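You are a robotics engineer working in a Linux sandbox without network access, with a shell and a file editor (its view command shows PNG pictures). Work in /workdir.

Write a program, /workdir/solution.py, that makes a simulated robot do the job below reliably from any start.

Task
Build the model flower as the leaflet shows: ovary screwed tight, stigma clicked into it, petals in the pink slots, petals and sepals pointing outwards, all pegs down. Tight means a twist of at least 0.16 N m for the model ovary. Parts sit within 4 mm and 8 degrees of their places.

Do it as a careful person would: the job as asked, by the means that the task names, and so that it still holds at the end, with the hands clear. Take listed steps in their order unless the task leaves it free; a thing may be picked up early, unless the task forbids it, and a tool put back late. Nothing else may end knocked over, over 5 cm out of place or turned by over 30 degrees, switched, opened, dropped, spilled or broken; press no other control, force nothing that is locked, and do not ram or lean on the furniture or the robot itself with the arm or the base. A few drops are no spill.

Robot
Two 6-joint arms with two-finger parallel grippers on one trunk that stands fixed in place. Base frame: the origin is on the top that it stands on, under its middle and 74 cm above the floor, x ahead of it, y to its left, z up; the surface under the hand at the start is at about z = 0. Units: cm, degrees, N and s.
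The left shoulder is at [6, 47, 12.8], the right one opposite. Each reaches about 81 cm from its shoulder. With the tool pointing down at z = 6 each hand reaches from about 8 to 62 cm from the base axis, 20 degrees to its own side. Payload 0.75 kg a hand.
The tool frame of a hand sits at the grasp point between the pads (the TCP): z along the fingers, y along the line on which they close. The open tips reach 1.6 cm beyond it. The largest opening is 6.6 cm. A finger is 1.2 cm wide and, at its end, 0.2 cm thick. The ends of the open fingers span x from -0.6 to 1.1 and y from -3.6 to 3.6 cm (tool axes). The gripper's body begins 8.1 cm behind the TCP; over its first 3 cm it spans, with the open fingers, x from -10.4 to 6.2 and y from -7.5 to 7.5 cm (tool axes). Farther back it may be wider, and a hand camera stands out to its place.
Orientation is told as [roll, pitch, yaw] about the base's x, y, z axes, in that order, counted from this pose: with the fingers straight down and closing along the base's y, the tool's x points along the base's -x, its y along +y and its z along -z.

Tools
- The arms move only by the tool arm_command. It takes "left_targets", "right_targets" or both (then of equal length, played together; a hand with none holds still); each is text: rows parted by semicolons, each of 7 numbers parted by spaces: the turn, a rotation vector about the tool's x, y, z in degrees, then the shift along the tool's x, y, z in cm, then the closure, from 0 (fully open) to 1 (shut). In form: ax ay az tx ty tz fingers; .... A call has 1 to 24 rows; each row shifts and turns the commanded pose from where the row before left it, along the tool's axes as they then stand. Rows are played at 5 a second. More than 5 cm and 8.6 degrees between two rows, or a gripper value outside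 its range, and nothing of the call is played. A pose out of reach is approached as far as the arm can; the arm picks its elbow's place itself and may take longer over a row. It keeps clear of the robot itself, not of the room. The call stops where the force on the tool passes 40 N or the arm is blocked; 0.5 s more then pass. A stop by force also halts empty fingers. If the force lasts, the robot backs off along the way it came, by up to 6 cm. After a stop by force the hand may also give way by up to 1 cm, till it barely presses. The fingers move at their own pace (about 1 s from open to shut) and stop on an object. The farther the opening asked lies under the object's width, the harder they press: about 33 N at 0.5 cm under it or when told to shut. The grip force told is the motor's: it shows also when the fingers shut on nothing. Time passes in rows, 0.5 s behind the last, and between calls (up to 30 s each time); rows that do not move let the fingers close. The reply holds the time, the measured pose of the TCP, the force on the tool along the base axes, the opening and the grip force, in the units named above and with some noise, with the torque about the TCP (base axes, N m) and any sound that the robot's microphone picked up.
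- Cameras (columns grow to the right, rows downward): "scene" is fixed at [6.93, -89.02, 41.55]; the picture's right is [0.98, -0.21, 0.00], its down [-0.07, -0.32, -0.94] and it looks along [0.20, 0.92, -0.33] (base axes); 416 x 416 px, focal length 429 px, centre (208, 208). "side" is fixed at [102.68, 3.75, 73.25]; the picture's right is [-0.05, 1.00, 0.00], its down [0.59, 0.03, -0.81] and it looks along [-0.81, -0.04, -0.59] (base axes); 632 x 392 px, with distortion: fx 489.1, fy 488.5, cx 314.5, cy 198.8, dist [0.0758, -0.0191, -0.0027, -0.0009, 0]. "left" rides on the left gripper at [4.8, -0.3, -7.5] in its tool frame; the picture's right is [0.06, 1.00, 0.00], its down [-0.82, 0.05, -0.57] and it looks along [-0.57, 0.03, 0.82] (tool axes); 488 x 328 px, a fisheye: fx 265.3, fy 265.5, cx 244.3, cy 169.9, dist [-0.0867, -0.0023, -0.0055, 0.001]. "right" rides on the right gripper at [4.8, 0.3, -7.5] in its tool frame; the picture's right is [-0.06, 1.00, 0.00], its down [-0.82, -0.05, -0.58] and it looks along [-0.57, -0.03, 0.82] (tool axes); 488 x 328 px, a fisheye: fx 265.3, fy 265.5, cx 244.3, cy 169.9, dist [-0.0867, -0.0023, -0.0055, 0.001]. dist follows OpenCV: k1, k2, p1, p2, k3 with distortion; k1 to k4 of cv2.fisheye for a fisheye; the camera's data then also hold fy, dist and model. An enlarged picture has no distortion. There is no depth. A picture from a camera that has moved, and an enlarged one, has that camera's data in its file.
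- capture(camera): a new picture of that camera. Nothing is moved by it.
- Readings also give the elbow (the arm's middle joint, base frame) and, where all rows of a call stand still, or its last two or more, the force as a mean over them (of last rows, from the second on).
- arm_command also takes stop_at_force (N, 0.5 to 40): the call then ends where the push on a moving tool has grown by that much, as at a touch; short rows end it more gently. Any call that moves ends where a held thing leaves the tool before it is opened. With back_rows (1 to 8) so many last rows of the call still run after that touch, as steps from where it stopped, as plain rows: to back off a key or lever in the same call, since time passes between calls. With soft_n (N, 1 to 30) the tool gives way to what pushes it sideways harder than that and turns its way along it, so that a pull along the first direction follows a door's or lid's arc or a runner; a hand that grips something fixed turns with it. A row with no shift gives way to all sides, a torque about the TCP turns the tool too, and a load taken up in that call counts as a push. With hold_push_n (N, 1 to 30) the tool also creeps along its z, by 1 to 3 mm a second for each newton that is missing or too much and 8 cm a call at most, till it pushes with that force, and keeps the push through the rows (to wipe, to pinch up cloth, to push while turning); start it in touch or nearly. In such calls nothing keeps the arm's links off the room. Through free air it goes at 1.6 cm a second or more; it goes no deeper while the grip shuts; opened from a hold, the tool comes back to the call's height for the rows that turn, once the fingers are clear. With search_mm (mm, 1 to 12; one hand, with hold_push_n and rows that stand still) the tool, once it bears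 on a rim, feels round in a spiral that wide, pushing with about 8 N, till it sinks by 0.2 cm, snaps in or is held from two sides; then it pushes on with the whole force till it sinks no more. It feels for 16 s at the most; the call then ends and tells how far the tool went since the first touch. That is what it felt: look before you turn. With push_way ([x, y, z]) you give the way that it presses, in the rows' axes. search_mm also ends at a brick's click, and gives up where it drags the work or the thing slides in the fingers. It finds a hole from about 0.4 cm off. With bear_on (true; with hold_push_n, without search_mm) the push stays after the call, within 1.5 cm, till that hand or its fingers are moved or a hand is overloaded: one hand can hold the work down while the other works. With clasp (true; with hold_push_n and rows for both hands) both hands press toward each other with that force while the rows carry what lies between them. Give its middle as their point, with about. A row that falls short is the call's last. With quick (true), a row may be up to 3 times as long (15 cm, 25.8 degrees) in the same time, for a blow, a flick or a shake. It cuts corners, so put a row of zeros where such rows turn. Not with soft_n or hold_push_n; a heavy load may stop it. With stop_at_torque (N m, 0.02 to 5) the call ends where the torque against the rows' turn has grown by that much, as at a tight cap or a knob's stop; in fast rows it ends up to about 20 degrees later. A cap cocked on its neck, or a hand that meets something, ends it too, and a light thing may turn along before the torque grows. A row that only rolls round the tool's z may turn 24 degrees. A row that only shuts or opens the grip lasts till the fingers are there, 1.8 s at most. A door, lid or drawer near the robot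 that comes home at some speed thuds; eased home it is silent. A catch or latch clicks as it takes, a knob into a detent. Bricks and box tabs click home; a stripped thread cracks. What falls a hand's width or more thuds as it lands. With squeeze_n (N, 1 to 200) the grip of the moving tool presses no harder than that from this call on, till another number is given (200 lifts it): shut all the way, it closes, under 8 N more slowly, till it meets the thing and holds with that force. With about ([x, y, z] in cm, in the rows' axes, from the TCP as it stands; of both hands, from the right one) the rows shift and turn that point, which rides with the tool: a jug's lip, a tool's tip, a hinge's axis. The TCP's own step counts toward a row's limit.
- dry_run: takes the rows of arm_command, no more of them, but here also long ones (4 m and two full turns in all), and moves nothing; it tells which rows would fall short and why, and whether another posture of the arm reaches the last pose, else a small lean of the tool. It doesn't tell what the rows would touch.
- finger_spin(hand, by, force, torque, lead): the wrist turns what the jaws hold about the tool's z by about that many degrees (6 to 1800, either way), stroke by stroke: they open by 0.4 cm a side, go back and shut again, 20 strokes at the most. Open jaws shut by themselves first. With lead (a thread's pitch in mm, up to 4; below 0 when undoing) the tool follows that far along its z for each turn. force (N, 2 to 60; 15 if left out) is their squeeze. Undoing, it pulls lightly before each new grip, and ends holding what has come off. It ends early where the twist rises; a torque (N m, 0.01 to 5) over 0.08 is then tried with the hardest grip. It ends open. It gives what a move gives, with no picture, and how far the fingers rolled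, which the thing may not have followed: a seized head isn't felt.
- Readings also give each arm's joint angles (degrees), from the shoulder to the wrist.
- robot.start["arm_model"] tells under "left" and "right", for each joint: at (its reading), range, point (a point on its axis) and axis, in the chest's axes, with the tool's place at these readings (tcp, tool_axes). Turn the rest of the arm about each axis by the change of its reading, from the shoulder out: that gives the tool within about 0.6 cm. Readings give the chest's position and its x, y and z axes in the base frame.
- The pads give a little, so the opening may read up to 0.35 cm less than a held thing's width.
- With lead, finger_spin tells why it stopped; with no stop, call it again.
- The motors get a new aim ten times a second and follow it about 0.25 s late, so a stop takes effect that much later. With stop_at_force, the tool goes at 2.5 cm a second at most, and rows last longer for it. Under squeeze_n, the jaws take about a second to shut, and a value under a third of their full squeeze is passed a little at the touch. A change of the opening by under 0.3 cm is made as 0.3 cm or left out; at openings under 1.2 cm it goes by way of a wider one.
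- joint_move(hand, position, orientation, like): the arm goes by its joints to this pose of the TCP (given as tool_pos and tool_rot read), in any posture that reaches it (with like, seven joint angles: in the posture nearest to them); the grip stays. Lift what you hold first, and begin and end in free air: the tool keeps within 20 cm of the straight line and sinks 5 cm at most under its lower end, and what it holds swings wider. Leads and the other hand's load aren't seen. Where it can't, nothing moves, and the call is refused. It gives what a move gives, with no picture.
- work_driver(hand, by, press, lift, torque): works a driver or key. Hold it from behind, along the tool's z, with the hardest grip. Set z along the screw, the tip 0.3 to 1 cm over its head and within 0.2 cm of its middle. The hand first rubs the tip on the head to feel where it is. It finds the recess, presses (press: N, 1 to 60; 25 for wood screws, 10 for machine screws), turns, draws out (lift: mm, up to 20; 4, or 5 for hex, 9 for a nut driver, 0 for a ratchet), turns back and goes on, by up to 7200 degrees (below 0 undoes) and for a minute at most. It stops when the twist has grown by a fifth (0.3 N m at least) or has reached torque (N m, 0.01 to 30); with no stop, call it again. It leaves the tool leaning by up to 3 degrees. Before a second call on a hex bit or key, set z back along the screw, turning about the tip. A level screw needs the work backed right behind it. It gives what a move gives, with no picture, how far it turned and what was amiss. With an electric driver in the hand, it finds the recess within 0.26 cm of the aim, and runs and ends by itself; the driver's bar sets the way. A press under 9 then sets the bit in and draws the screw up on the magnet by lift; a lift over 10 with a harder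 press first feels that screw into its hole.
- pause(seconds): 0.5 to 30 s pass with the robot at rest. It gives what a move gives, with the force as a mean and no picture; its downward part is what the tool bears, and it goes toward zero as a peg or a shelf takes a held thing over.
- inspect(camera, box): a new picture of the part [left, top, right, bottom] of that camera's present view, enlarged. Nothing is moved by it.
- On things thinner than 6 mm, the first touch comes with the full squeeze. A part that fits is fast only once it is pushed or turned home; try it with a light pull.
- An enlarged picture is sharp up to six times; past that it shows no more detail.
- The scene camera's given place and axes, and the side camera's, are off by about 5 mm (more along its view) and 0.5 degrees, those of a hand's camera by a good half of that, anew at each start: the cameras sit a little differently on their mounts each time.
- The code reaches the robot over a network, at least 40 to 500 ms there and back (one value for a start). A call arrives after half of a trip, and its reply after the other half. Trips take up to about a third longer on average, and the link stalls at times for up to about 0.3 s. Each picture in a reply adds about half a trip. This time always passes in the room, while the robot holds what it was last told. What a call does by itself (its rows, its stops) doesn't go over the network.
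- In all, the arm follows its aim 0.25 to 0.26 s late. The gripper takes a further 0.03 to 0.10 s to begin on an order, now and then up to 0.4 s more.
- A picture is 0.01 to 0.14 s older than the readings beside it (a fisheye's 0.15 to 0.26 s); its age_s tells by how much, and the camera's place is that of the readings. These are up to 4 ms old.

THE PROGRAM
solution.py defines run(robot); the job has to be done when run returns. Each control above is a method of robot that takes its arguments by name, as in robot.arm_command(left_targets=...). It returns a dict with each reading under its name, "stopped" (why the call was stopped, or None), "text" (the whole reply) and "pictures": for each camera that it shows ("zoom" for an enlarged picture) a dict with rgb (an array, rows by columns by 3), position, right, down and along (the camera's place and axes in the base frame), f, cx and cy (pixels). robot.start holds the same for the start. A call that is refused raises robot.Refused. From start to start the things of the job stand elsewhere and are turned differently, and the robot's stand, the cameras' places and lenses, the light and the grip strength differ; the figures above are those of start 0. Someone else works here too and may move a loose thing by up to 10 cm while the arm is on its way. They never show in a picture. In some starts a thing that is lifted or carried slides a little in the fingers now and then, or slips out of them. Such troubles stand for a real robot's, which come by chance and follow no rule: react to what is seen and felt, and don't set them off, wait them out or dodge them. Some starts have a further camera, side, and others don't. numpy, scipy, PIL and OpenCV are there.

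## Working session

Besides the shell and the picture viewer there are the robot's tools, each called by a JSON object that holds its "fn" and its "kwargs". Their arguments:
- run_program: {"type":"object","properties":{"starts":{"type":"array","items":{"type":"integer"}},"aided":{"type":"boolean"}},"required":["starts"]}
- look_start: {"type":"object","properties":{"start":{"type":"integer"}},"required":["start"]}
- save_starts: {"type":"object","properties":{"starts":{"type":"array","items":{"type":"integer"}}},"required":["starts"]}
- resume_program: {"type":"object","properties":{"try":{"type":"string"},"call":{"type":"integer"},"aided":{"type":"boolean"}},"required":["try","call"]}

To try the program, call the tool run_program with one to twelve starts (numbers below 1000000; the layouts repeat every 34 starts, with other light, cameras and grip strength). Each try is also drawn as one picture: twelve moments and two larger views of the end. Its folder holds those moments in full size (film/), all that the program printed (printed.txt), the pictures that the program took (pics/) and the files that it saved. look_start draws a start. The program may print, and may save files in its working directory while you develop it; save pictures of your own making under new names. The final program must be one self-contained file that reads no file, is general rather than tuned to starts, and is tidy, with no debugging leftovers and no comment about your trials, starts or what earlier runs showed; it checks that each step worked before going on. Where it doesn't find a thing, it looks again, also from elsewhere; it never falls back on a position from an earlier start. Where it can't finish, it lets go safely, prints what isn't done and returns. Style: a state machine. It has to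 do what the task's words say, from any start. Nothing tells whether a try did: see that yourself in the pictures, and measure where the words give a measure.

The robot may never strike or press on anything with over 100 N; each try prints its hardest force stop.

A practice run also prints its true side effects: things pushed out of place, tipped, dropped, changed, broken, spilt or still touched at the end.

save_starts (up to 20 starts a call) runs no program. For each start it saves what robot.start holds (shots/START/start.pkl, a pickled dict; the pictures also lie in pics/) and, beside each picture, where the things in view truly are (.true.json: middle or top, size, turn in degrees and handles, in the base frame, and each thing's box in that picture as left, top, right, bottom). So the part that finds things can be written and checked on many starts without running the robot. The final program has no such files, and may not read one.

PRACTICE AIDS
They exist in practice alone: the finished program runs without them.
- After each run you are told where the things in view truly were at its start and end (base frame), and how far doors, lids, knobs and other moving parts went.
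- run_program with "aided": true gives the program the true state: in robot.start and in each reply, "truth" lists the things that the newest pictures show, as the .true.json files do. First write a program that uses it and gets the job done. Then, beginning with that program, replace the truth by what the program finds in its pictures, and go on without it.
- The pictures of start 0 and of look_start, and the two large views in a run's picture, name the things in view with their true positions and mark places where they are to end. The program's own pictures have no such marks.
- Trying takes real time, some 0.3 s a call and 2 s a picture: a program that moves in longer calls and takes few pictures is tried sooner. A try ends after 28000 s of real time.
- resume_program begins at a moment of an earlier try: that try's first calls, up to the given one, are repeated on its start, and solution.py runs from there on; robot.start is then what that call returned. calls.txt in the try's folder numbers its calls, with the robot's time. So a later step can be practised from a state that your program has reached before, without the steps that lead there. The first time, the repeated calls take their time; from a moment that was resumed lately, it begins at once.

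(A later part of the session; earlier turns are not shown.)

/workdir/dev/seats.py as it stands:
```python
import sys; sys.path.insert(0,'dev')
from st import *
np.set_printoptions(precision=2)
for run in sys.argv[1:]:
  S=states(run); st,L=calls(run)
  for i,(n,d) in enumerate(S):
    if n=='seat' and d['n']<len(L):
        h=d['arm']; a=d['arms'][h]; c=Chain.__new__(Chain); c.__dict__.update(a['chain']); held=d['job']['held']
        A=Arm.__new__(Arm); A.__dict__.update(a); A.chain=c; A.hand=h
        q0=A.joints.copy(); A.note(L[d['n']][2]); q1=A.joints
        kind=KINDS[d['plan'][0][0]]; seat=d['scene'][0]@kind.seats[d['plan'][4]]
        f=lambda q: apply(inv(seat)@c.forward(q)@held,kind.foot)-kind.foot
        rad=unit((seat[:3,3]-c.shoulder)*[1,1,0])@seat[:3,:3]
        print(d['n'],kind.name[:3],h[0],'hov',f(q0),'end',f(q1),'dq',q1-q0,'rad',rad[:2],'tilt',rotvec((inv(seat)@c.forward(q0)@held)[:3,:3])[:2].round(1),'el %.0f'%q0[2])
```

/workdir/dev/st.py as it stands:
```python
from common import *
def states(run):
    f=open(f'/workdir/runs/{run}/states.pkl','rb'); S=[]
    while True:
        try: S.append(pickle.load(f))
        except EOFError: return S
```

```bash
cd /workdir && cat src/e_arm.py src/f_scene.py
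```

```text
# ---------------------------------------------------------------- the arms

MOUNTS = {"left": twist([4.755, -0.285, -7.52, -28.08, -26.445, 83.65]),
          "right": twist([4.755, 0.285, -7.52, -26.865, -28.53, 90.22])}


class Stopped(Exception):
    """A move ended before its last row."""


class Arm:
    """One arm, moved by its joints. Poses and angles are the true ones, as far as the calibration knows them."""

    JITTER = np.array([0.09, 0.2, 0.28, 0.13, 0.25, 0.12])  # degrees by which a joint's small move may miss
    STIFFNESS = np.array([3.3, 3.3, 3.6, 1.2, 1.2, 1.0])  # N m a degree

    def __init__(self, robot, hand):
        self.robot, self.hand = robot, hand
        self.side = 1 if hand == "left" else -1
        self.chain = Chain(hand, robot.start)
        self.lens, self.mount, self.cast = robot.start["pictures"][hand], MOUNTS[hand], np.zeros(2)
        self.offsets = np.zeros(6)
        self.lags = {way: np.zeros(6) for way in (-1, 0, 1)}
        self.closure, self.sure, self.heard = 0.0, False, ""
        self.note(robot.start)
        self.aim = self.read
        self.cast = self.view(straightened(self.lens)).mat_cast()

    # What the arm reads

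    def note(self, reply):
        turned = Rotation.from_euler("xyz", reply[self.hand + "_tool_rot"], degrees=True).as_matrix()
        self.read = self.chain.inverse(pose(turned @ FINGERS_DOWN, reply[self.hand + "_tool_pos"]))
        angles = np.delete(reply[self.hand + "_joint angles"], 2)
        if self.read is None or np.abs(self.read - angles).max() > 2:
            self.read = angles
        self.opening, self.reply = reply[self.hand + "_gripper_width"], reply
        self.heard += str(reply.get("heard") or "")

    @property
    def joints(self):
        return self.read + self.offsets

    @property
    def tool(self):
        return self.chain.forward(self.joints)

    @property
    def torque(self):
        """The twist about the tool's z that the wrist puts out, its own friction included."""
        return -float(self.tool[:3, 2] @ self.reply[self.hand + "_torque"])

    def solve(self, T):
        """Joint angles for this pose of the tool, or None where they would be near a limit or a dead point."""
        q = self.chain.inverse(T)
        if q is None:
            return None
        read, (low, high) = q - self.offsets, self.chain.limits.T
        easy = 26 < q[2] < 165 and read[2] > 22 and abs(q[3]) < 115 and min(q[4], read[4]) > 14
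        return q if easy and (read > low + 3).all() and (read < high - 3).all() else None

    # Pictures

    def view(self, picture):
        return View(picture, self.tool @ self.mount, self.cast, fingers_at(self.tool, self.opening))

    def look(self):
        return self.view(straightened(self.robot.capture(camera=self.hand)["pictures"][self.hand]))

    def zoom(self, points, pad=1.0):
        """An enlarged view that holds these points and a pad of some centimetres round them."""
        local = apply(inv(self.tool @ self.mount), points)
        local[:, 2] = np.maximum(local[:, 2], 1.0)
        px = cv2.fisheye.projectPoints(local[:, None], np.zeros(3), np.zeros(3), lens_matrix(self.lens),
                                       np.array(self.lens["dist"]))[0][:, 0]
        pad = pad * self.lens["f"] / np.linalg.norm(local, axis=1).min()
        rows, columns = self.lens["rgb"].shape[:2]
        frame_low, frame_high = np.array([(columns - rows) / 2 - 20, 0]), np.array([(columns + rows) / 2 + 20, rows])
        low = np.clip(px.min(0) - pad, frame_low, frame_high - 80)
        high = np.clip(px.max(0) + pad, low + 80, frame_high)
        box = [int(v) for v in (*low, *high)]
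        return self.view(self.robot.inspect(camera=self.hand, box=box)["pictures"]["zoom"])

    # Moves

    def aim_for(self, q, ways):
        """The aim at which joints that move in these ways (-1, 0, 1) come to rest at q, against weight and friction."""
        elbow, wrist, _ = self.chain.links(q)
        sag = 0.02 * sum(np.linalg.norm((p - self.chain.shoulder)[:2]) for p in (elbow, wrist))
        friction = np.array([0.28, 0.3 + 0.35 * sag, 0.45, 0.15, 0.15, 0.25])
        learnt = np.array([self.lags[way][k] for k, way in enumerate(ways)])
        return q - self.offsets - np.array([0, sag, 0.5, 0, 0, 0]) + ways * friction - learnt

    def learn(self, q, ways):
        for k, (way, miss) in enumerate(zip(ways, np.clip(self.joints - q, -0.8, 0.8))):
            if way:
                self.lags[way][k] += 0.35 * miss
                self.lags[-way][k] += 0.1 * miss
        self.lags[0] = (self.lags[1] + self.lags[-1]) / 2

    def play(self, aims, **options):
        """Sends joint aims as rows."""
        rows = []
        for aim in aims:
            move = untwist(inv(self.chain.forward(self.aim)) @ self.chain.forward(aim))
            rows.append(" ".join(f"{v:.5f}" for v in (*move[3:], *move[:3], self.closure)))
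            self.aim = aim
        for k in range(0, len(rows), 24):
            self.note(self.robot.arm_command(**{self.hand + "_targets": ";".join(rows[k:k + 24])}, **options))
            if self.reply["stopped"]:
                self.lose_aim()
                raise Stopped(self.reply["stopped"])

    def lose_aim(self):
        self.aim, self.sure = self.aim_for(self.joints, np.zeros(6, int)), False

    def regain_aim(self):
        """Makes the commanded pose known again; the hand must be in free air."""
        if not self.sure:
            self.lose_aim()
            T = self.chain.forward(self.aim)
            angles = Rotation.from_matrix(T[:3, :3] @ FINGERS_DOWN).as_euler("xyz", degrees=True)
            self.note(self.robot.joint_move(hand=self.hand, position=T[:3, 3].tolist(), orientation=angles.tolist(),
                                            like=np.insert(self.aim, 2, 0).tolist()))
            self.sure = True

    def follow(self, path, pace=9.0, free=True, settle=2, **options):
        """Goes through these joint angles at up to pace cm a row, starting and ending gently."""
        corners = [self.joints, *path]
        fine = np.vstack([np.linspace(a, b, 12, endpoint=False) for a, b in zip(corners, corners[1:])] + [path[-1]])
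        poses = [self.chain.forward(q) for q in fine]
        moves = np.array([gap(a, b) for a, b in zip(poses, poses[1:])]) / [1, 2]
        effort = np.cumsum([0, *np.maximum(moves.max(1), np.abs(np.diff(fine, axis=0)).max(1) / 2.2) / pace + 1e-6])
        for count in itertools.count(1):
            steps = np.minimum(1, np.minimum(np.arange(count) + 1, count - np.arange(count) - 0.4) / 2.2)
            if steps.sum() >= effort[-1]:
                break
        marks = np.cumsum(steps) * effort[-1] / steps.sum()
        ways, last, aims = np.zeros(6, int), self.joints, []
        for q in np.column_stack([np.interp(marks, effort, column) for column in fine.T]):
            moved = np.abs(q - last) > 0.12
            ways, last = np.where(moved, np.sign(q - last), ways).astype(int), np.where(moved, q, last)
            aims.append(self.aim_for(q, ways))
        self.play(aims + aims[-1:] * settle, quick=pace > 3.5, **options)
        if free:
            self.learn(path[-1], ways)

    def line(self, T, pace=3.0, free=True):
        """Moves the tool straight to this pose."""
        path = [self.chain.inverse(blend(self.tool, T, t)) for t in np.linspace(0, 1, 5)[1:]]
        if any(q is None for q in path):
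            raise Stopped("out of reach")
        self.follow(path, pace, free)

    def trim(self, T, point, bounds, tries=6):
        """Nudges the fewest joints until a point of the tool is where it would be at T.

        bounds holds the errors that may remain: sideways and upward in cm, and in degrees.
        """
        weights = 1 / np.repeat(bounds, (2, 1, 3))
        for attempt in range(tries + 1):
            q = self.joints
            error = self.miss(q, T, point) * weights
            if max(np.linalg.norm(error[:2]), abs(error[2]), np.linalg.norm(error[3:])) < 1:
                return True
            if attempt == tries:
                return False
            J = np.column_stack([error - self.miss(q + 0.01 * e, T, point) * weights for e in np.eye(6)]) / 0.01
            options = []
            for chosen in list(itertools.product((0, 1), repeat=6))[1:]:
                A = J * chosen
                change = np.linalg.lstsq(A, error, rcond=1e-6)[0] * chosen
                options.append((((error - A @ change) ** 2).sum() + ((A * self.JITTER) ** 2).sum(), change))
            change = min(options, key=lambda option: option[0])[1]
            ways = np.sign(change).astype(int)
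            aim = self.aim_for(q + change, ways)
            count = int(np.abs(change).max() / 2) + 1
            self.play([self.aim + (aim - self.aim) * (k + 1) / count for k in range(count)])
            self.learn(q + change, ways)

    def lower(self, degrees, pace=0.5):
        """Turns the shoulder alone, which moves the hand up or down."""
        ways = np.eye(6, dtype=int)[1] * (1 if degrees > 0 else -1)
        aim = self.aim.copy()
        aim[1] = self.aim_for(self.joints + abs(degrees) * ways, ways)[1]
        self.play([*np.linspace(self.aim, aim, int(abs(aim[1] - self.aim[1]) / pace) + 2)[1:], aim])

    def push(self, newtons):
        """Bears down by that much more, by shifting each joint's aim as far as the joint would give way."""
        rises = [self.chain.forward(self.joints + 0.01 * e)[2, 3] - self.tool[2, 3] for e in np.eye(6)]
        self.play([self.aim - newtons * np.array(rises) / 100 / math.radians(0.01) / self.STIFFNESS] * 2)

    def relax(self):
        """Stops bearing on whatever the hand touches."""
        self.play([*np.linspace(self.aim, self.aim_for(self.joints, np.zeros(6, int)), 4)[1:]], quick=True)

    def miss(self, q, T, point):
        here = self.chain.forward(q)
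        return np.concatenate([apply(T, point) - apply(here, point), rotvec(T[:3, :3] @ here[:3, :3].T)])

    def set_opening(self, opening):
        """The fingers go to this opening with the next move."""
        self.closure = float(np.clip(1 - opening / 6.6, 0, 1))

    def grip(self, opening, **options):
        self.set_opening(opening)
        self.play([self.aim], **options)


def calibrate(arms, sightings):
    """Sets the arms' joint offsets and camera mounts from sightings of the disc.

    A sighting holds an arm, its readings, and the disc's pose in its camera's axes.
    Gives the disc's pose and the misfit of the sightings, which is about 1 if they agree.
    """
    spreads = np.array([1.2, 0.5, 0.5, 3.5, 3.5, 3.5, 0.25, 0.25, 0.25, 0.3, 0.3, 0.3])
    arm, read, seen = sightings[0]
    first = arm.chain.forward(read + arm.offsets) @ arm.mount @ seen

    def disc(x):
        return pose(rot_z(azimuth(first[:3, 0]) + x[2]), [first[0, 3] + x[0], first[1, 3] + x[1], DISC_LEVEL])

    def residuals(x):
        errors = dict(zip(arms, x[3:].reshape(-1, 12)))
        found = [error / spreads for error in errors.values()]
        for arm, read, seen in sightings:
            T = arm.chain.forward(read + errors[arm][:6]) @ MOUNTS[arm.hand] @ twist(errors[arm][6:]) @ seen
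            found.append(untwist(inv(disc(x)) @ nearest_spoke(T, disc(x))) / np.repeat((0.05, 0.2), 3))
        return np.concatenate(found)

    result = least_squares(residuals, np.zeros(3 + 12 * len(arms)))
    for arm, error in zip(arms, result.x[3:].reshape(-1, 12)):
        arm.offsets, arm.mount = error[:6], MOUNTS[arm.hand] @ twist(error[6:])
    return disc(result.x), math.sqrt(2 * result.cost / (6 * len(sightings)))


def nearest_spoke(T, like):
    """The disc looks the same every fifth of a turn; this is the one of its poses that is nearest to another."""
    return min((T @ spoke for spoke in SPOKES), key=lambda option: gap(option, like)[1])


# ---------------------------------------------------------------- kinds of parts and ways to hold them

PAD = np.array([0.35, 0, 1.2])
SLACK, RELEASE = 0.55, 0.35  # room between each finger and a part on the way to it, and on letting go
GRAZE = 0.25  # the tips may come this much nearer to what lies under them than to other things


class Grasp:
    """The tool's pose in a part's axes, and the width of the part between the fingers."""

    def __init__(self, tool, width, cost=0.0):
        self.tool, self.width, self.cost = tool, width, cost
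        self.wide = min(6.6, width + 3.2)

    def fits(self, cloud):
        """Whether the fingers can shut without meeting another piece of the part."""
        x, y, z = apply(inv(self.tool), cloud).T
        x0, x1, inner, outer = (np.interp(z, FINGER[:, 0], column) for column in FINGER.T[1:])
        beside = np.abs(y) - self.width / 2
        return not ((z < TIP[2] + 0.1) & (x > x0 - 0.1) & (x < x1 + 0.1)
                    & (beside > inner + 0.08) & (beside < outer + SLACK + 0.1)).any()


class Kind:
    """One kind of part.

    holds: rows of azimuths, leans toward the camera's side, point of contact, width and cost of its grasps.
    rests: directions of the part that point up when it lies still, the handiest first.
    depth: how far it sinks into its seat. steepest: the most that the hand may lean while it fits the part.
    Round parts are the same at any turn about their axis.
    """

    def __init__(self, name, shape, tints, grain, seats, depth, holds, rests, steepest=60, squeeze=200,
                 is_round=False):
        self.name, self.shape, self.seats, self.depth, self.is_round = name, shape, seats, depth, is_round
        self.rests, self.steepest, self.squeeze = unit(rests), steepest, squeeze
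        self.looks = Looks([shape], tints, [EZ, *rests], range(0, 360, 15), grain)
        self.cloud, self.coarse = shape.cloud(0.25), shape.cloud(0.9)
        self.foot = shape.vertices[:, 2].min() * EZ
        self.spins = [turn([0, 0, angle]) for angle in (range(0, 360, 15) if is_round else [0])]
        grasps = [Grasp(pose(rot_z(around) @ rot_y(-lean) @ FINGERS_DOWN, contact) @ shift(-PAD), width,
                        cost + min(1, (lean / 70) ** 2))
                  for arounds, leans, contact, width, cost in holds for around in arounds for lean in leans]
        self.grasps = [grasp for grasp in grasps if grasp.fits(self.cloud)]

    def tidy(self, T):
        """Turns a round part about its axis so that its x axis points up, or ahead if it stands."""
        return frame(T[:3, 2], EZ if abs(T[2, 2]) < 0.9 else EX, T[:3, 3]) if self.is_round else T

    def apart(self, A, B):
        """Distance and angle between two poses of a part."""
        distance = np.linalg.norm(apply(A, self.shape.centre) - apply(B, self.shape.centre))
        return np.array([distance, angle_between(A[:3, 2], B[:3, 2]) if self.is_round else gap(A, B)[1]])

    def sits(self, T, seat):
        """Whether a part at this pose is in that seat. The ovary stands higher until it is screwed down."""
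        distance, angle = self.apart(T, seat)
        return distance < (0.7 if self.name == "ovary" else 0.42) and angle < 7.5


LEANS = range(-50, 61, 10)
UNDER = range(120, 241, 20)
KINDS = {kind.name: kind for kind in [
    Kind("ovary", OVARY, ["lime"], 0.35, [np.eye(4)], 1.3,
         [([0], [0, 10, 20, 35, 45, 55, 70, 90, 110, 135, 180, -70, -90, -110], (0, 0, 1.3), 3.6, 0)],
         [EZ, EX, -EZ], steepest=22, is_round=True),
    Kind("sepal", SEPAL, ["leaf"], 0.35, SEPAL_SEATS, 1.35,
         [([0, 180], LEANS, (-0.1, 0, 1.05), 1.4, 0), ([90, 270], LEANS, (0, 0, 1.35), 1.6, 0.5),
          ([0, 180], [-90, -75, 75, 90, *UNDER], (-0.1, 0, 0.6), 1.4, 0), ([90, 270], UNDER, (0, 0, -0.85), 1.0, 0)],
         [(-0.336, 0, 0.942), (0.247, 0.969, 0), (0.247, -0.969, 0), EX, (-0.207, 0, -0.978),
          (0.169, 0.932, 0.32), (0.169, -0.932, 0.32)]),
    Kind("petal", PETAL, ["pink"], 0.55, PETAL_SEATS, 1.35,
         [([0, 180], LEANS, (-0.2, 0, 1.05), 1.4, 0), ([90, 270], LEANS, (0, 0, 1.85), 1.6, 2.5),
          ([0, 180], [-90, -75, 75, 90, *UNDER], (-0.2, 0, 0.6), 1.4, 0), ([90, 270], UNDER, (0, 0, -0.85), 1.0, 0)],
         [(-0.509, 0, 0.861), (0.426, 0.905, 0), (0.426, -0.905, 0), (0.231, 0, -0.973),
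          (-0.488, 0.318, 0.813), (-0.488, -0.318, 0.813), (-0.3, 0, 0.95)], squeeze=16),
    Kind("stigma", STIGMA, ["orange", "lime"], 0.3, [shift([0, 0, 4.3])], 1.15,
         [([0], [*LEANS, 75, 90, 105, -75, -90, -105], (0, 0, 4.35), 1.82, 0)], [(0.999, 0, -0.04)], is_round=True),
    Kind("stamen", STAMEN, ["yellow", "cream"], 0.3, STAMEN_SEATS, 1.35,
         [([0], [*LEANS, 75, 90, 105, -75, -90, -105], (0, 0, 6.65), 1.3, 0)], [(0.999, 0, -0.03)], is_round=True)]}
BOARD_LOOKS = Looks([BOARD], ["wood"], [EZ], range(-24, 25, 3), 0.8, level=True)


class Part:
    """A part and its pose: in the room while it is loose, in the disc's axes once it is fitted."""

    def __init__(self, kind, T):
        self.kind, self.pose, self.failures, self.moves = kind, T, 0, 0

    @property
    def centre(self):
        return apply(self.pose, self.kind.shape.centre)


# ---------------------------------------------------------------- the scene and the room for the hand

class HandCloud:
    """Points on the hand; pads is the room that each of them wants round it."""

    def __init__(self, near, far, body):
        parts = []
        for side in (1, -1):
            finger = Shape([([[(x1, side * yi, z), (x0, side * yi, z), (x0, side * yo, z), (x1, side * yo, z)]
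                              for z, x0, x1, yi, yo in FINGER], "dark")])
            fine, coarse = finger.cloud(near), finger.cloud(far)
            parts.append((np.vstack([fine[fine[:, 2] > -1], coarse[coarse[:, 2] <= -1]]), side, 0))
        for x0, x1, y, z0, z1 in HAND_BOXES:
            parts.append((Shape([(box_rings(x0, x1, -y, y, z0, z1), "dark")]).cloud(body), 0, 0.25 * body))
        self.points = np.vstack([points for points, _, _ in parts])
        self.sides = np.concatenate([np.full(len(points), side) for points, side, _ in parts])
        self.pads = np.concatenate([pad + 0.035 * (TIP[2] - points[:, 2]) for points, _, pad in parts])

    def at(self, opening):
        return self.points + np.outer(self.sides * opening / 2, EY)


FINE_HAND, COARSE_HAND = HandCloud(0.35, 0.8, 2.4), HandCloud(1.0, 2.0, 3.6)
LEAFLET_MIDDLE, LEAFLET_HALF = turn([0, 29, 0]) @ shift([1.0, 0, 15]), (1.0, 22.5, 15.5)


class Scene:
    """What is known of the things on the table."""

    def __init__(self, arms):
        self.arms, self.stand, self.leaflet = arms, None, None
        self.boards, self.loose, self.fitted = [], [], []

    def free_seats(self, kind):
        taken = [part.pose[:3, 3] for part in self.fitted if part.kind is kind]
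        return [seat for seat in kind.seats if all(np.linalg.norm(seat[:3, 3] - p) > 1 for p in taken)]

    def missing(self, kind):
        return len(kind.seats) - sum(part.kind is kind for part in self.loose + self.fitted)

    def fitted_one(self, name):
        return next((part for part in self.fitted if part.kind.name == name), None)

    def adopt(self, kind, T):
        """Notes a part that was found at this pose, as fitted if that is one of the free seats."""
        seat = next((seat for seat in self.free_seats(kind) if kind.sits(T, self.stand @ seat)), None)
        if seat is None:
            self.loose.append(Part(kind, self.settled(kind, T)))
        else:
            self.fitted.append(Part(kind, seat))

    def flower(self, without=None):
        """The fitted parts as posed shapes in the disc's axes."""
        return [(part.kind.shape, part.pose) for part in self.fitted if part is not without]

    def things(self, without=None):
        """The posed shapes that may hide something."""
        return [*((shape, self.stand) for shape in (DISC, MARKS, FOOT)), *((BOARD, T) for T in self.boards),
                *((shape, self.stand @ T) for shape, T in self.flower(without)),
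                *((part.kind.shape, part.pose) for part in self.loose if part is not without)]

    def top(self):
        """The height of the flower as it is now."""
        return DISC_LEVEL + max([1.3, *(apply(T, shape.vertices)[:, 2].max() for shape, T in self.flower())])

    def solids(self, points):
        """Distance from the table, the boards, the leaflet, the stand and the robot's bases; below 0 inside."""
        found = points[:, 2]
        boxes = [(T, (11.5, 13, BOARD_LEVEL)) for T in (T @ shift(-BOARD_LEVEL * EZ) for T in self.boards)]
        if self.leaflet is not None:
            boxes.append((self.leaflet @ LEAFLET_MIDDLE, LEAFLET_HALF))
        for T, half in boxes:
            beyond = np.abs(apply(inv(T), points)) - half
            found = np.minimum(found, np.linalg.norm(np.maximum(beyond, 0), axis=1) + np.minimum(beyond.max(1), 0))
        drums = [(np.zeros(2), 5.6, -9, 99)]
        for arm in self.arms:
            drums += [(arm.chain.shoulder[:2], 10.6, -9, 0.7), (arm.chain.shoulder[:2], 6.5, -9, 32)]
        if self.stand is not None:
            drums += [(self.stand[:2, 3], 7.1, DISC_LEVEL - 2, DISC_LEVEL), (self.stand[:2, 3], 7.5, -9, 2.2),
                      (self.stand[:2, 3], 1.2, -9, DISC_LEVEL)]
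        for (x, y), radius, low, high in drums:
            aside = np.hypot(points[:, 0] - x, points[:, 1] - y) - radius
            above = np.abs(points[:, 2] - (low + high) / 2) - (high - low) / 2
            distance = np.hypot(np.maximum(aside, 0), np.maximum(above, 0)) + np.minimum(np.maximum(aside, above), 0)
            found = np.minimum(found, distance)
        return found

    def settled(self, kind, T):
        """A measured pose, moved up or down onto what the part rests on."""
        for board in self.boards:
            x, y, z = apply(inv(board), T[:3, 3])
            if abs(x) < 10.8 and abs(y) < 12.3 and abs(z) < 0.7 and T[2, 2] > 0.97:
                return kind.tidy(shift(-z * EZ) @ T)
        return kind.tidy(shift(np.clip(-self.solids(apply(T, kind.cloud)).min(), 0, 0.7) * EZ) @ T)


class Room:
    """The free room in a scene, leaving one part out."""

    def __init__(self, scene, without=None):
        self.scene = scene
        clouds = [apply(part.pose, part.kind.cloud) for part in scene.loose if part is not without]
        clouds += [apply(scene.stand @ part.pose, part.kind.cloud) for part in scene.fitted if part is not without]
        self.tree = cKDTree(np.vstack([[(0, 0, -9)], *clouds]), balanced_tree=False)

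    def parts(self, points, limit=2.5):
        return np.minimum(self.tree.query(points, distance_upper_bound=limit)[0], limit)

    def around(self, points, limit=2.5):
        return np.minimum(self.parts(points, limit), self.scene.solids(points))

    def for_hand(self, *stages):
        """The least room round the hand at some stages, each a pose of the tool and an opening."""
        points = np.vstack([apply(tool, FINE_HAND.at(opening)) for tool, opening in stages])
        room = np.minimum(self.parts(points), self.scene.solids(points + GRAZE * EZ))
        return (room.reshape(len(stages), -1) - FINE_HAND.pads).min()

    def along(self, arm, path, load):
        """How much more room there is along a path of joint angles than is wanted; less is wanted at its ends."""
        steps = np.vstack([np.linspace(a, b, int(np.abs(b - a)[:3].max() / 2 + np.abs(b - a).max() / 12) + 2)
                           for a, b in zip(path, path[1:])])
        body = np.vstack([COARSE_HAND.at(arm.opening), load])
        points = np.array([apply(arm.chain.forward(q), body) for q in steps])
        from_ends = np.minimum(*(np.linalg.norm(points - points[k], axis=2) for k in (0, -1)))
        room = self.around(points.reshape(-1, 3), 3.5).reshape(from_ends.shape)
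        other = next(other for other in self.scene.arms if other is not arm)
        _, wrist, tool = other.chain.links(other.joints)
        for point, radius in ((wrist, 5), (apply(tool, [-2, 0, -10]), 9), (tool[:3, 3], 4)):
            room = np.minimum(room, np.linalg.norm(points - point, axis=2) - radius)
        wanted = np.minimum(3.0, 0.8 * np.minimum(room[0], room[-1]) + 0.2 * from_ends)
        return (room - wanted).min()

    def route(self, arm, goal, load=np.zeros((0, 3))):
        """Joint angles that lead to the goal, over the things in the way."""
        options = []
        for level in (0, 12, 17, 22, 26, 30, 35):
            ends = [raised(arm, q, load, level) for q in (arm.joints, goal)]
            path = [q for q in ends if q is not None] + [goal]
            options.append((self.along(arm, [arm.joints, *path], load), path))
            if options[-1][0] >= 0:
                break
        return max(options, key=lambda option: option[0])[1]


def raised(arm, q, load, level):
    """Joint angles that lift the hand and its load to this level, or None if they are above it."""
    T = arm.chain.forward(q)
    rise = level - apply(T, np.vstack([COARSE_HAND.points, load]))[:, 2].min()
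    return within_reach(arm, shift(rise * EZ) @ T) if rise > 1 else None


def within_reach(arm, T):
    """Joint angles for this pose, with the hand leaning out as far as it takes to get there."""
    outward = unit((T[:3, 3] - arm.chain.shoulder) * [1, 1, 0])
    for lean in (0, 6, 12, 20, 30, 45):
        q = arm.solve(pose(rot(lean * np.cross(outward, EZ)) @ T[:3, :3], T[:3, 3]))
        if q is not None:
            return q
    return None
```

```bash
cd /workdir && cat src/g_plan.py; python3 dev/seats.py 020_start10 017_start10
```

```text
# ---------------------------------------------------------------- planning

NEVER, RELAY = 1e3, 4.0
STANDOFF = shift([0, 0, -5.0])
HAND_CORNERS = np.array([box_rings(x0, x1, -y, y, z0, z1) for x0, x1, y, z0, z1 in HAND_BOXES]).reshape(-1, 3)


class Move:
    """A pose of a hand's tool, the grasp that goes with it, and what it costs."""

    def __init__(self, cost=NEVER, arm=None, grasp=None, tool=None):
        self.cost, self.arm, self.grasp, self.tool = cost, arm, grasp, tool

    def plus(self, cost):
        return Move(self.cost + cost, self.arm, self.grasp, self.tool)


def by_cost(option):
    return option.cost


def strain(arm, T):
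    """Cost of holding the tool at a pose, by its slant and by the arm's posture."""
    if T[2, 2] > -0.42 or abs(T[2, 1]) > 0.8 or (HAND_CORNERS @ T[2, :3]).min() + T[2, 3] < 0.9:
        return NEVER
    q = arm.solve(T)
    if q is None:
        return NEVER
    return ((angle_between(T[:3, 2], -EZ) / 55) ** 2 + (max(0, 44 - q[2]) / 16) ** 2 + (max(0, 32 - q[4]) / 14) ** 2
            + (max(0, q[2] - 148) / 10) ** 2 + (max(0, abs(q[3]) - 50) / 50) ** 2
            + (max(0, abs(q[5]) - 150) / 30) ** 2)


def tightness(room):
    """Cost of working with this much room."""
    return NEVER if room < 0.1 else 3 * (max(0, 0.7 - room) / 0.6) ** 2


def moves_at(kind, T, holds):
    """The moves that take these holds on a part at this pose, the easiest first and obstacles aside."""
    spins = kind.spins if abs(T[2, 2]) > 0.9 else kind.spins[::12]
    moves = [Move(hold.cost, hold.arm, hold.grasp, T @ spin @ hold.grasp.tool) for hold in holds for spin in spins]
    moves = [move.plus(strain(move.arm, move.tool)) for move in moves]
    return sorted((move for move in moves if move.cost < NEVER), key=by_cost)


def cheapest(moves, hindrance):
    """The best of some sorted moves; their hindrance is slow to reckon and is left out where it can't matter."""
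    best = Move()
    for move in moves[:30]:
        if move.cost >= best.cost - 0.1:
            break
        best = min(best, move.plus(hindrance(move)), key=by_cost)
    return best


def plan_reach(room, moves):
    """The best of some moves that take a part from the table or lay it there."""
    def hindrance(move):
        tool, grasp = move.tool, move.grasp
        if move.arm.solve(tool @ STANDOFF) is None or move.arm.solve(shift(3 * EZ) @ tool) is None:
            return NEVER
        return tightness(room.for_hand((tool, grasp.width + 2 * SLACK), (shift(1.5 * EZ) @ tool, grasp.width),
                                       (tool @ STANDOFF, grasp.wide)))

    return cheapest(moves, hindrance)


def plan_seat(room, kind, seat, arm, grasp):
    """The best move that puts a part into a seat with this hand and grasp."""
    place, camera = room.scene.stand @ seat, grasp.tool @ arm.mount
    sight = apply(inv(camera), kind.foot)
    if angle_between(grasp.tool[:3, 2], -EZ) > kind.steepest + 2 or abs(sight[1]) > 0.62 * sight[2]:
        return Move()
    end_on = max(0, 16 - angle_between(camera[:3, 3] - kind.foot, EZ)) / 6

    def hindrance(move):
        hover = shift((kind.depth + 1.2) * EZ) @ move.tool
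        if arm.solve(hover) is None or within_reach(arm, shift(7 * EZ) @ move.tool) is None:
            return NEVER
        ray = np.linspace(place[:3, 3], apply(hover, arm.mount[:3, 3]), 24)[2:]
        hidden = room.parts(ray).min() < 0.45
        return 1.5 * hidden + tightness(room.for_hand((move.tool, grasp.width + RELEASE), (move.tool, grasp.width),
                                                      (shift(1.5 * EZ) @ move.tool, grasp.width)))

    return cheapest(moves_at(kind, place, [Move(end_on ** 2, arm, grasp)]), hindrance)


def plan_stroke(arms, centre):
    """An arm and its joint angles, 3 degrees apart, along a long clockwise turn round a point, with the least lean."""
    for lean, arm in itertools.product((0, 10, 16, 22, 28, 34), arms):
        runs = [[]]
        for yaw in range(720, 0, -3):
            q = arm.solve(pose(rot_z(yaw) @ rot_y(-lean) @ FINGERS_DOWN, centre) @ shift(-PAD[2] * EZ))
            if q is None or runs[-1] and np.abs(q - runs[-1][-1]).max() > 20:
                runs.append([])
            if q is not None:
                runs[-1].append(q)
        path = max(runs, key=len)[1:-1]
        if len(path) > 28:
            return arm, path
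    raise Stopped("out of reach")


def lying(kind, R, place=(0, 0, 0)):
    """The pose of a part that lies on the table at this place, turned in this way."""
    cloud = kind.cloud @ R.T
    return kind.tidy(pose(R, place - cloud.mean(0) * [1, 1, 0] - cloud[:, 2].min() * EZ))


def on_bare_table(kind, T, grasp):
    """Cost of a grasp on a part that lies at this pose with nothing near it."""
    costs = [NEVER]
    for tool in (T @ spin @ grasp.tool for spin in kind.spins[::12]):
        if tool[2, 2] < -0.55 and abs(tool[2, 1]) < 0.5:
            heights = apply(tool, FINE_HAND.at(grasp.width + 2 * SLACK))[:, 2] + GRAZE
            costs.append((angle_between(tool[:3, 2], -EZ) / 55) ** 2 + tightness((heights - FINE_HAND.pads).min()))
    return min(costs)


def free_places(room, radius):
    """Free places on the table, well apart from each other; roomy ones and those between the arms come first."""
    places = grid(np.arange(8, 47, 2.0), np.arange(-32, 33, 2.0), [0.0]).reshape(-1, 3)
    ring = np.array([r * heading(angle) + 3 * EZ for r in (radius / 2, radius) for angle in range(0, 360, 30)])
    places = places[room.around((places[:, None] + ring).reshape(-1, 3), 3).reshape(len(places), -1).min(1) > 2.4]
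    chosen = []
    for place in places[np.argsort(0.3 * np.abs(places[:, 1]) - room.around(places + 11 * EZ, 9))]:
        if all(np.linalg.norm(place - other) > 6.5 for other in chosen):
            chosen.append(place)
    return chosen[:10]


class Plan:
    """Which part to take by which move, and where to: into a seat, or to a spot on the table."""

    def __init__(self, cost=NEVER, part=None, pick=None, seat=None, spot=None):
        self.cost, self.part, self.pick, self.seat, self.spot = cost, part, pick, seat, spot
        self.place = None  # the part's pose in its seat, with the turn that suits the hand


class Planner:
    """Chooses the next thing to do with the loose parts of one kind."""

    def __init__(self, scene, kind):
        self.scene, self.kind, self.room = scene, kind, Room(scene)
        self.seats, self.known = scene.free_seats(kind), {}
        self.holds = [Move(grasp.cost, arm, grasp) for arm in scene.arms for grasp in kind.grasps]

    def seat_costs(self, hold):
        key = hold.arm, hold.grasp
            self.known[key] = [plan_seat(self.room, self.kind, seat, *key).cost for seat in self.seats]

    def picks(self, part):
        """The ways to take a part, the best first."""
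        room = Room(self.scene, part)
        lifts = np.vstack([apply(shift(rise * EZ) @ part.pose, self.kind.coarse) for rise in (1, 2, 3.5)])
        burden = part.failures + 3 * (room.parts(lifts).min() < 0.25)
        found = [plan_reach(room, moves_at(self.kind, part.pose, [hold])).plus(burden) for hold in self.holds]
        return sorted((move for move in found if move.cost < NEVER), key=by_cost)

    def choose(self):
        """Pairs the parts with the seats and starts with a hard seat, as the room round the seats shrinks."""
        picks = {part: self.picks(part) for part in self.scene.loose if part.kind is self.kind}
        plans = [[min((Plan(pick.cost + self.seat_costs(pick)[k], part, pick, seat) for pick in options),
                      key=by_cost, default=Plan()) for k, seat in enumerate(self.seats)]
                 for part, options in picks.items()]
        pairs = [plans[i][k] for i, k in zip(*linear_sum_assignment([[min(p.cost, 9) for p in row] for row in plans]))]
        easy = [plan for plan in pairs if plan.cost < 7]
        if easy:
            return max(easy, key=lambda plan: plan.cost - 1.3 * plan.pick.cost)
        prospects = self.prospects()
        best = min(pairs + [self.relay(part, options[:16], prospects) for part, options in picks.items()], key=by_cost)
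        return best if best.cost < NEVER else None

    def prospects(self):
        """For each rest of a part, the holds that can take it from there, at the cost of all that then remains."""
        kind, holds = self.kind, self.holds
        rests = [lying(kind, R) for R in Looks.turns(kind.rests[:5], [0])]
        ease = np.array([[on_bare_table(kind, T, hold.grasp) for hold in holds] for T in rests])
        remaining = seating = np.array([min(self.seat_costs(hold)) for hold in holds])
        for _ in range(3):
            from_rest = (ease + remaining + [hold.cost for hold in holds]).min(1, keepdims=True)
            remaining = np.minimum(seating, RELAY + (ease + from_rest).min(0))
        return [sorted((hold.plus(later) for hold, now, later in zip(holds, row, remaining) if now + later < NEVER),
                       key=by_cost)[:14] for row in ease]

    def relay(self, part, picks, prospects):
        """The best way to lay a part down so that it is nearer to being fitted."""
        kind, room = self.kind, Room(self.scene, part)
        places, options = free_places(room, kind.shape.radius), []
        for up, onward in zip(kind.rests, prospects):
            holds = [pick for pick in picks if on_bare_table(kind, lying(kind, Looks.turns([up], [0])[0]), pick.grasp) < NEVER]
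            for R in Looks.turns([up], [0] if kind.is_round and abs(up[2]) > 0.9 else range(0, 360, 30)):
                for spot in (lying(kind, R, place) for place in places):
                    lay = moves_at(kind, spot, holds[:6])
                    take = moves_at(kind, spot, onward) if lay else []
                    if take:
                        options.append((lay[0].cost + take[0].cost, spot, lay, take))
        best = Plan()
        for least, spot, lay, take in sorted(options, key=lambda option: option[0])[:60]:
            if RELAY + least >= best.cost - 0.3:
                break
            move = plan_reach(room, lay)
            if move.cost < NEVER:
                pick = next(pick for pick in picks if (pick.arm, pick.grasp) == (move.arm, move.grasp))
                best = min(best, Plan(RELAY + move.cost + plan_reach(room, take).cost, part, pick, spot=spot), key=by_cost)
        return best

    def anywhere(self, hold):
        """The easiest move that lays down a part that is held in this way."""
        kind, moves = self.kind, []
        for place in free_places(self.room, kind.shape.radius):
            for R in Looks.turns(kind.rests[:5], range(0, 360, 45)):
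                moves += moves_at(kind, lying(kind, R, place), [hold])[:2]
        return plan_reach(self.room, sorted(moves, key=by_cost))
36 sta r hov [0.01 0.08 1.9 ] end [-0.07  0.03  1.25] dq [ 0.03  0.    1.21 -0.15 -0.73 -0.  ] rad [1.   0.07] tilt [ 0.2 -0. ] el 35
41 sta r hov [-0.1  -0.03  1.97] end [ 0.07 -0.03  1.48] dq [ 0.01  0.16  0.68 -0.04 -0.85  0.11] rad [1.   0.07] tilt [-0.2 -0.2] el 38
46 sta r hov [0.19 0.08 1.65] end [0.22 0.05 1.32] dq [ 0.02  0.59 -0.45 -0.11  0.24  0.2 ] rad [1.   0.07] tilt [ 0.  -0.2] el 37
54 sta r hov [0.04 0.14 1.69] end [0.03 0.13 1.89] dq [ 0.   -0.14 -0.13 -0.03  0.15 -0.07] rad [1.   0.07] tilt [0.  0.5] el 40
60 sta r hov [ 0.04 -0.09  1.67] end [-0.15 -0.12  0.75] dq [ 0.02  0.62  0.58 -0.09 -0.13  0.49] rad [1.   0.07] tilt [-0.7  0.5] el 40
81 sta r hov [0.06 0.04 1.92] end [0.01 0.18 0.35] dq [ 0.07  2.09 -0.7  -0.1   0.71  0.03] rad [ 0.44 -0.9 ] tilt [ 1.  -1.1] el 44
100 sta r hov [-0.03 -0.08  1.93] end [ 0.18  0.1  -0.02] dq [ 0.02  2.32 -0.09 -0.01  0.45  0.7 ] rad [-0.73 -0.68] tilt [0.1 1.6] el 52
118 sta r hov [-0.06  0.02  1.99] end [-0.18 -0.03 -0.03] dq [ 0.03  2.32  0.06  0.17 -0.38  0.  ] rad [-0.83  0.55] tilt [0.7 0.7] el 57
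140 sta r hov [-0.05  0.01  2.  ] end [-0.05  0.2   0.03] dq [ 0.03  2.3  -0.25  0.08 -0.32 -0.28] rad [0.29 0.96] tilt [ 0.6 -2.4] el 42Traceback (most recent call last):
  File "/workdir/dev/seats.py", line 10, in <module>
    q0=A.joints.copy(); A.note(L[d['n']][2]); q1=A.joints
                        ~~~~~~^^^^^^^^^^^^^^
  File "/workdir/src/e_arm.py", line 40, in note
    self.heard += str(reply.get("heard") or "")
    ^^^^^^^^^^
AttributeError: 'Arm' object has no attribute 'heard'. Did you mean: 'hand'?
```

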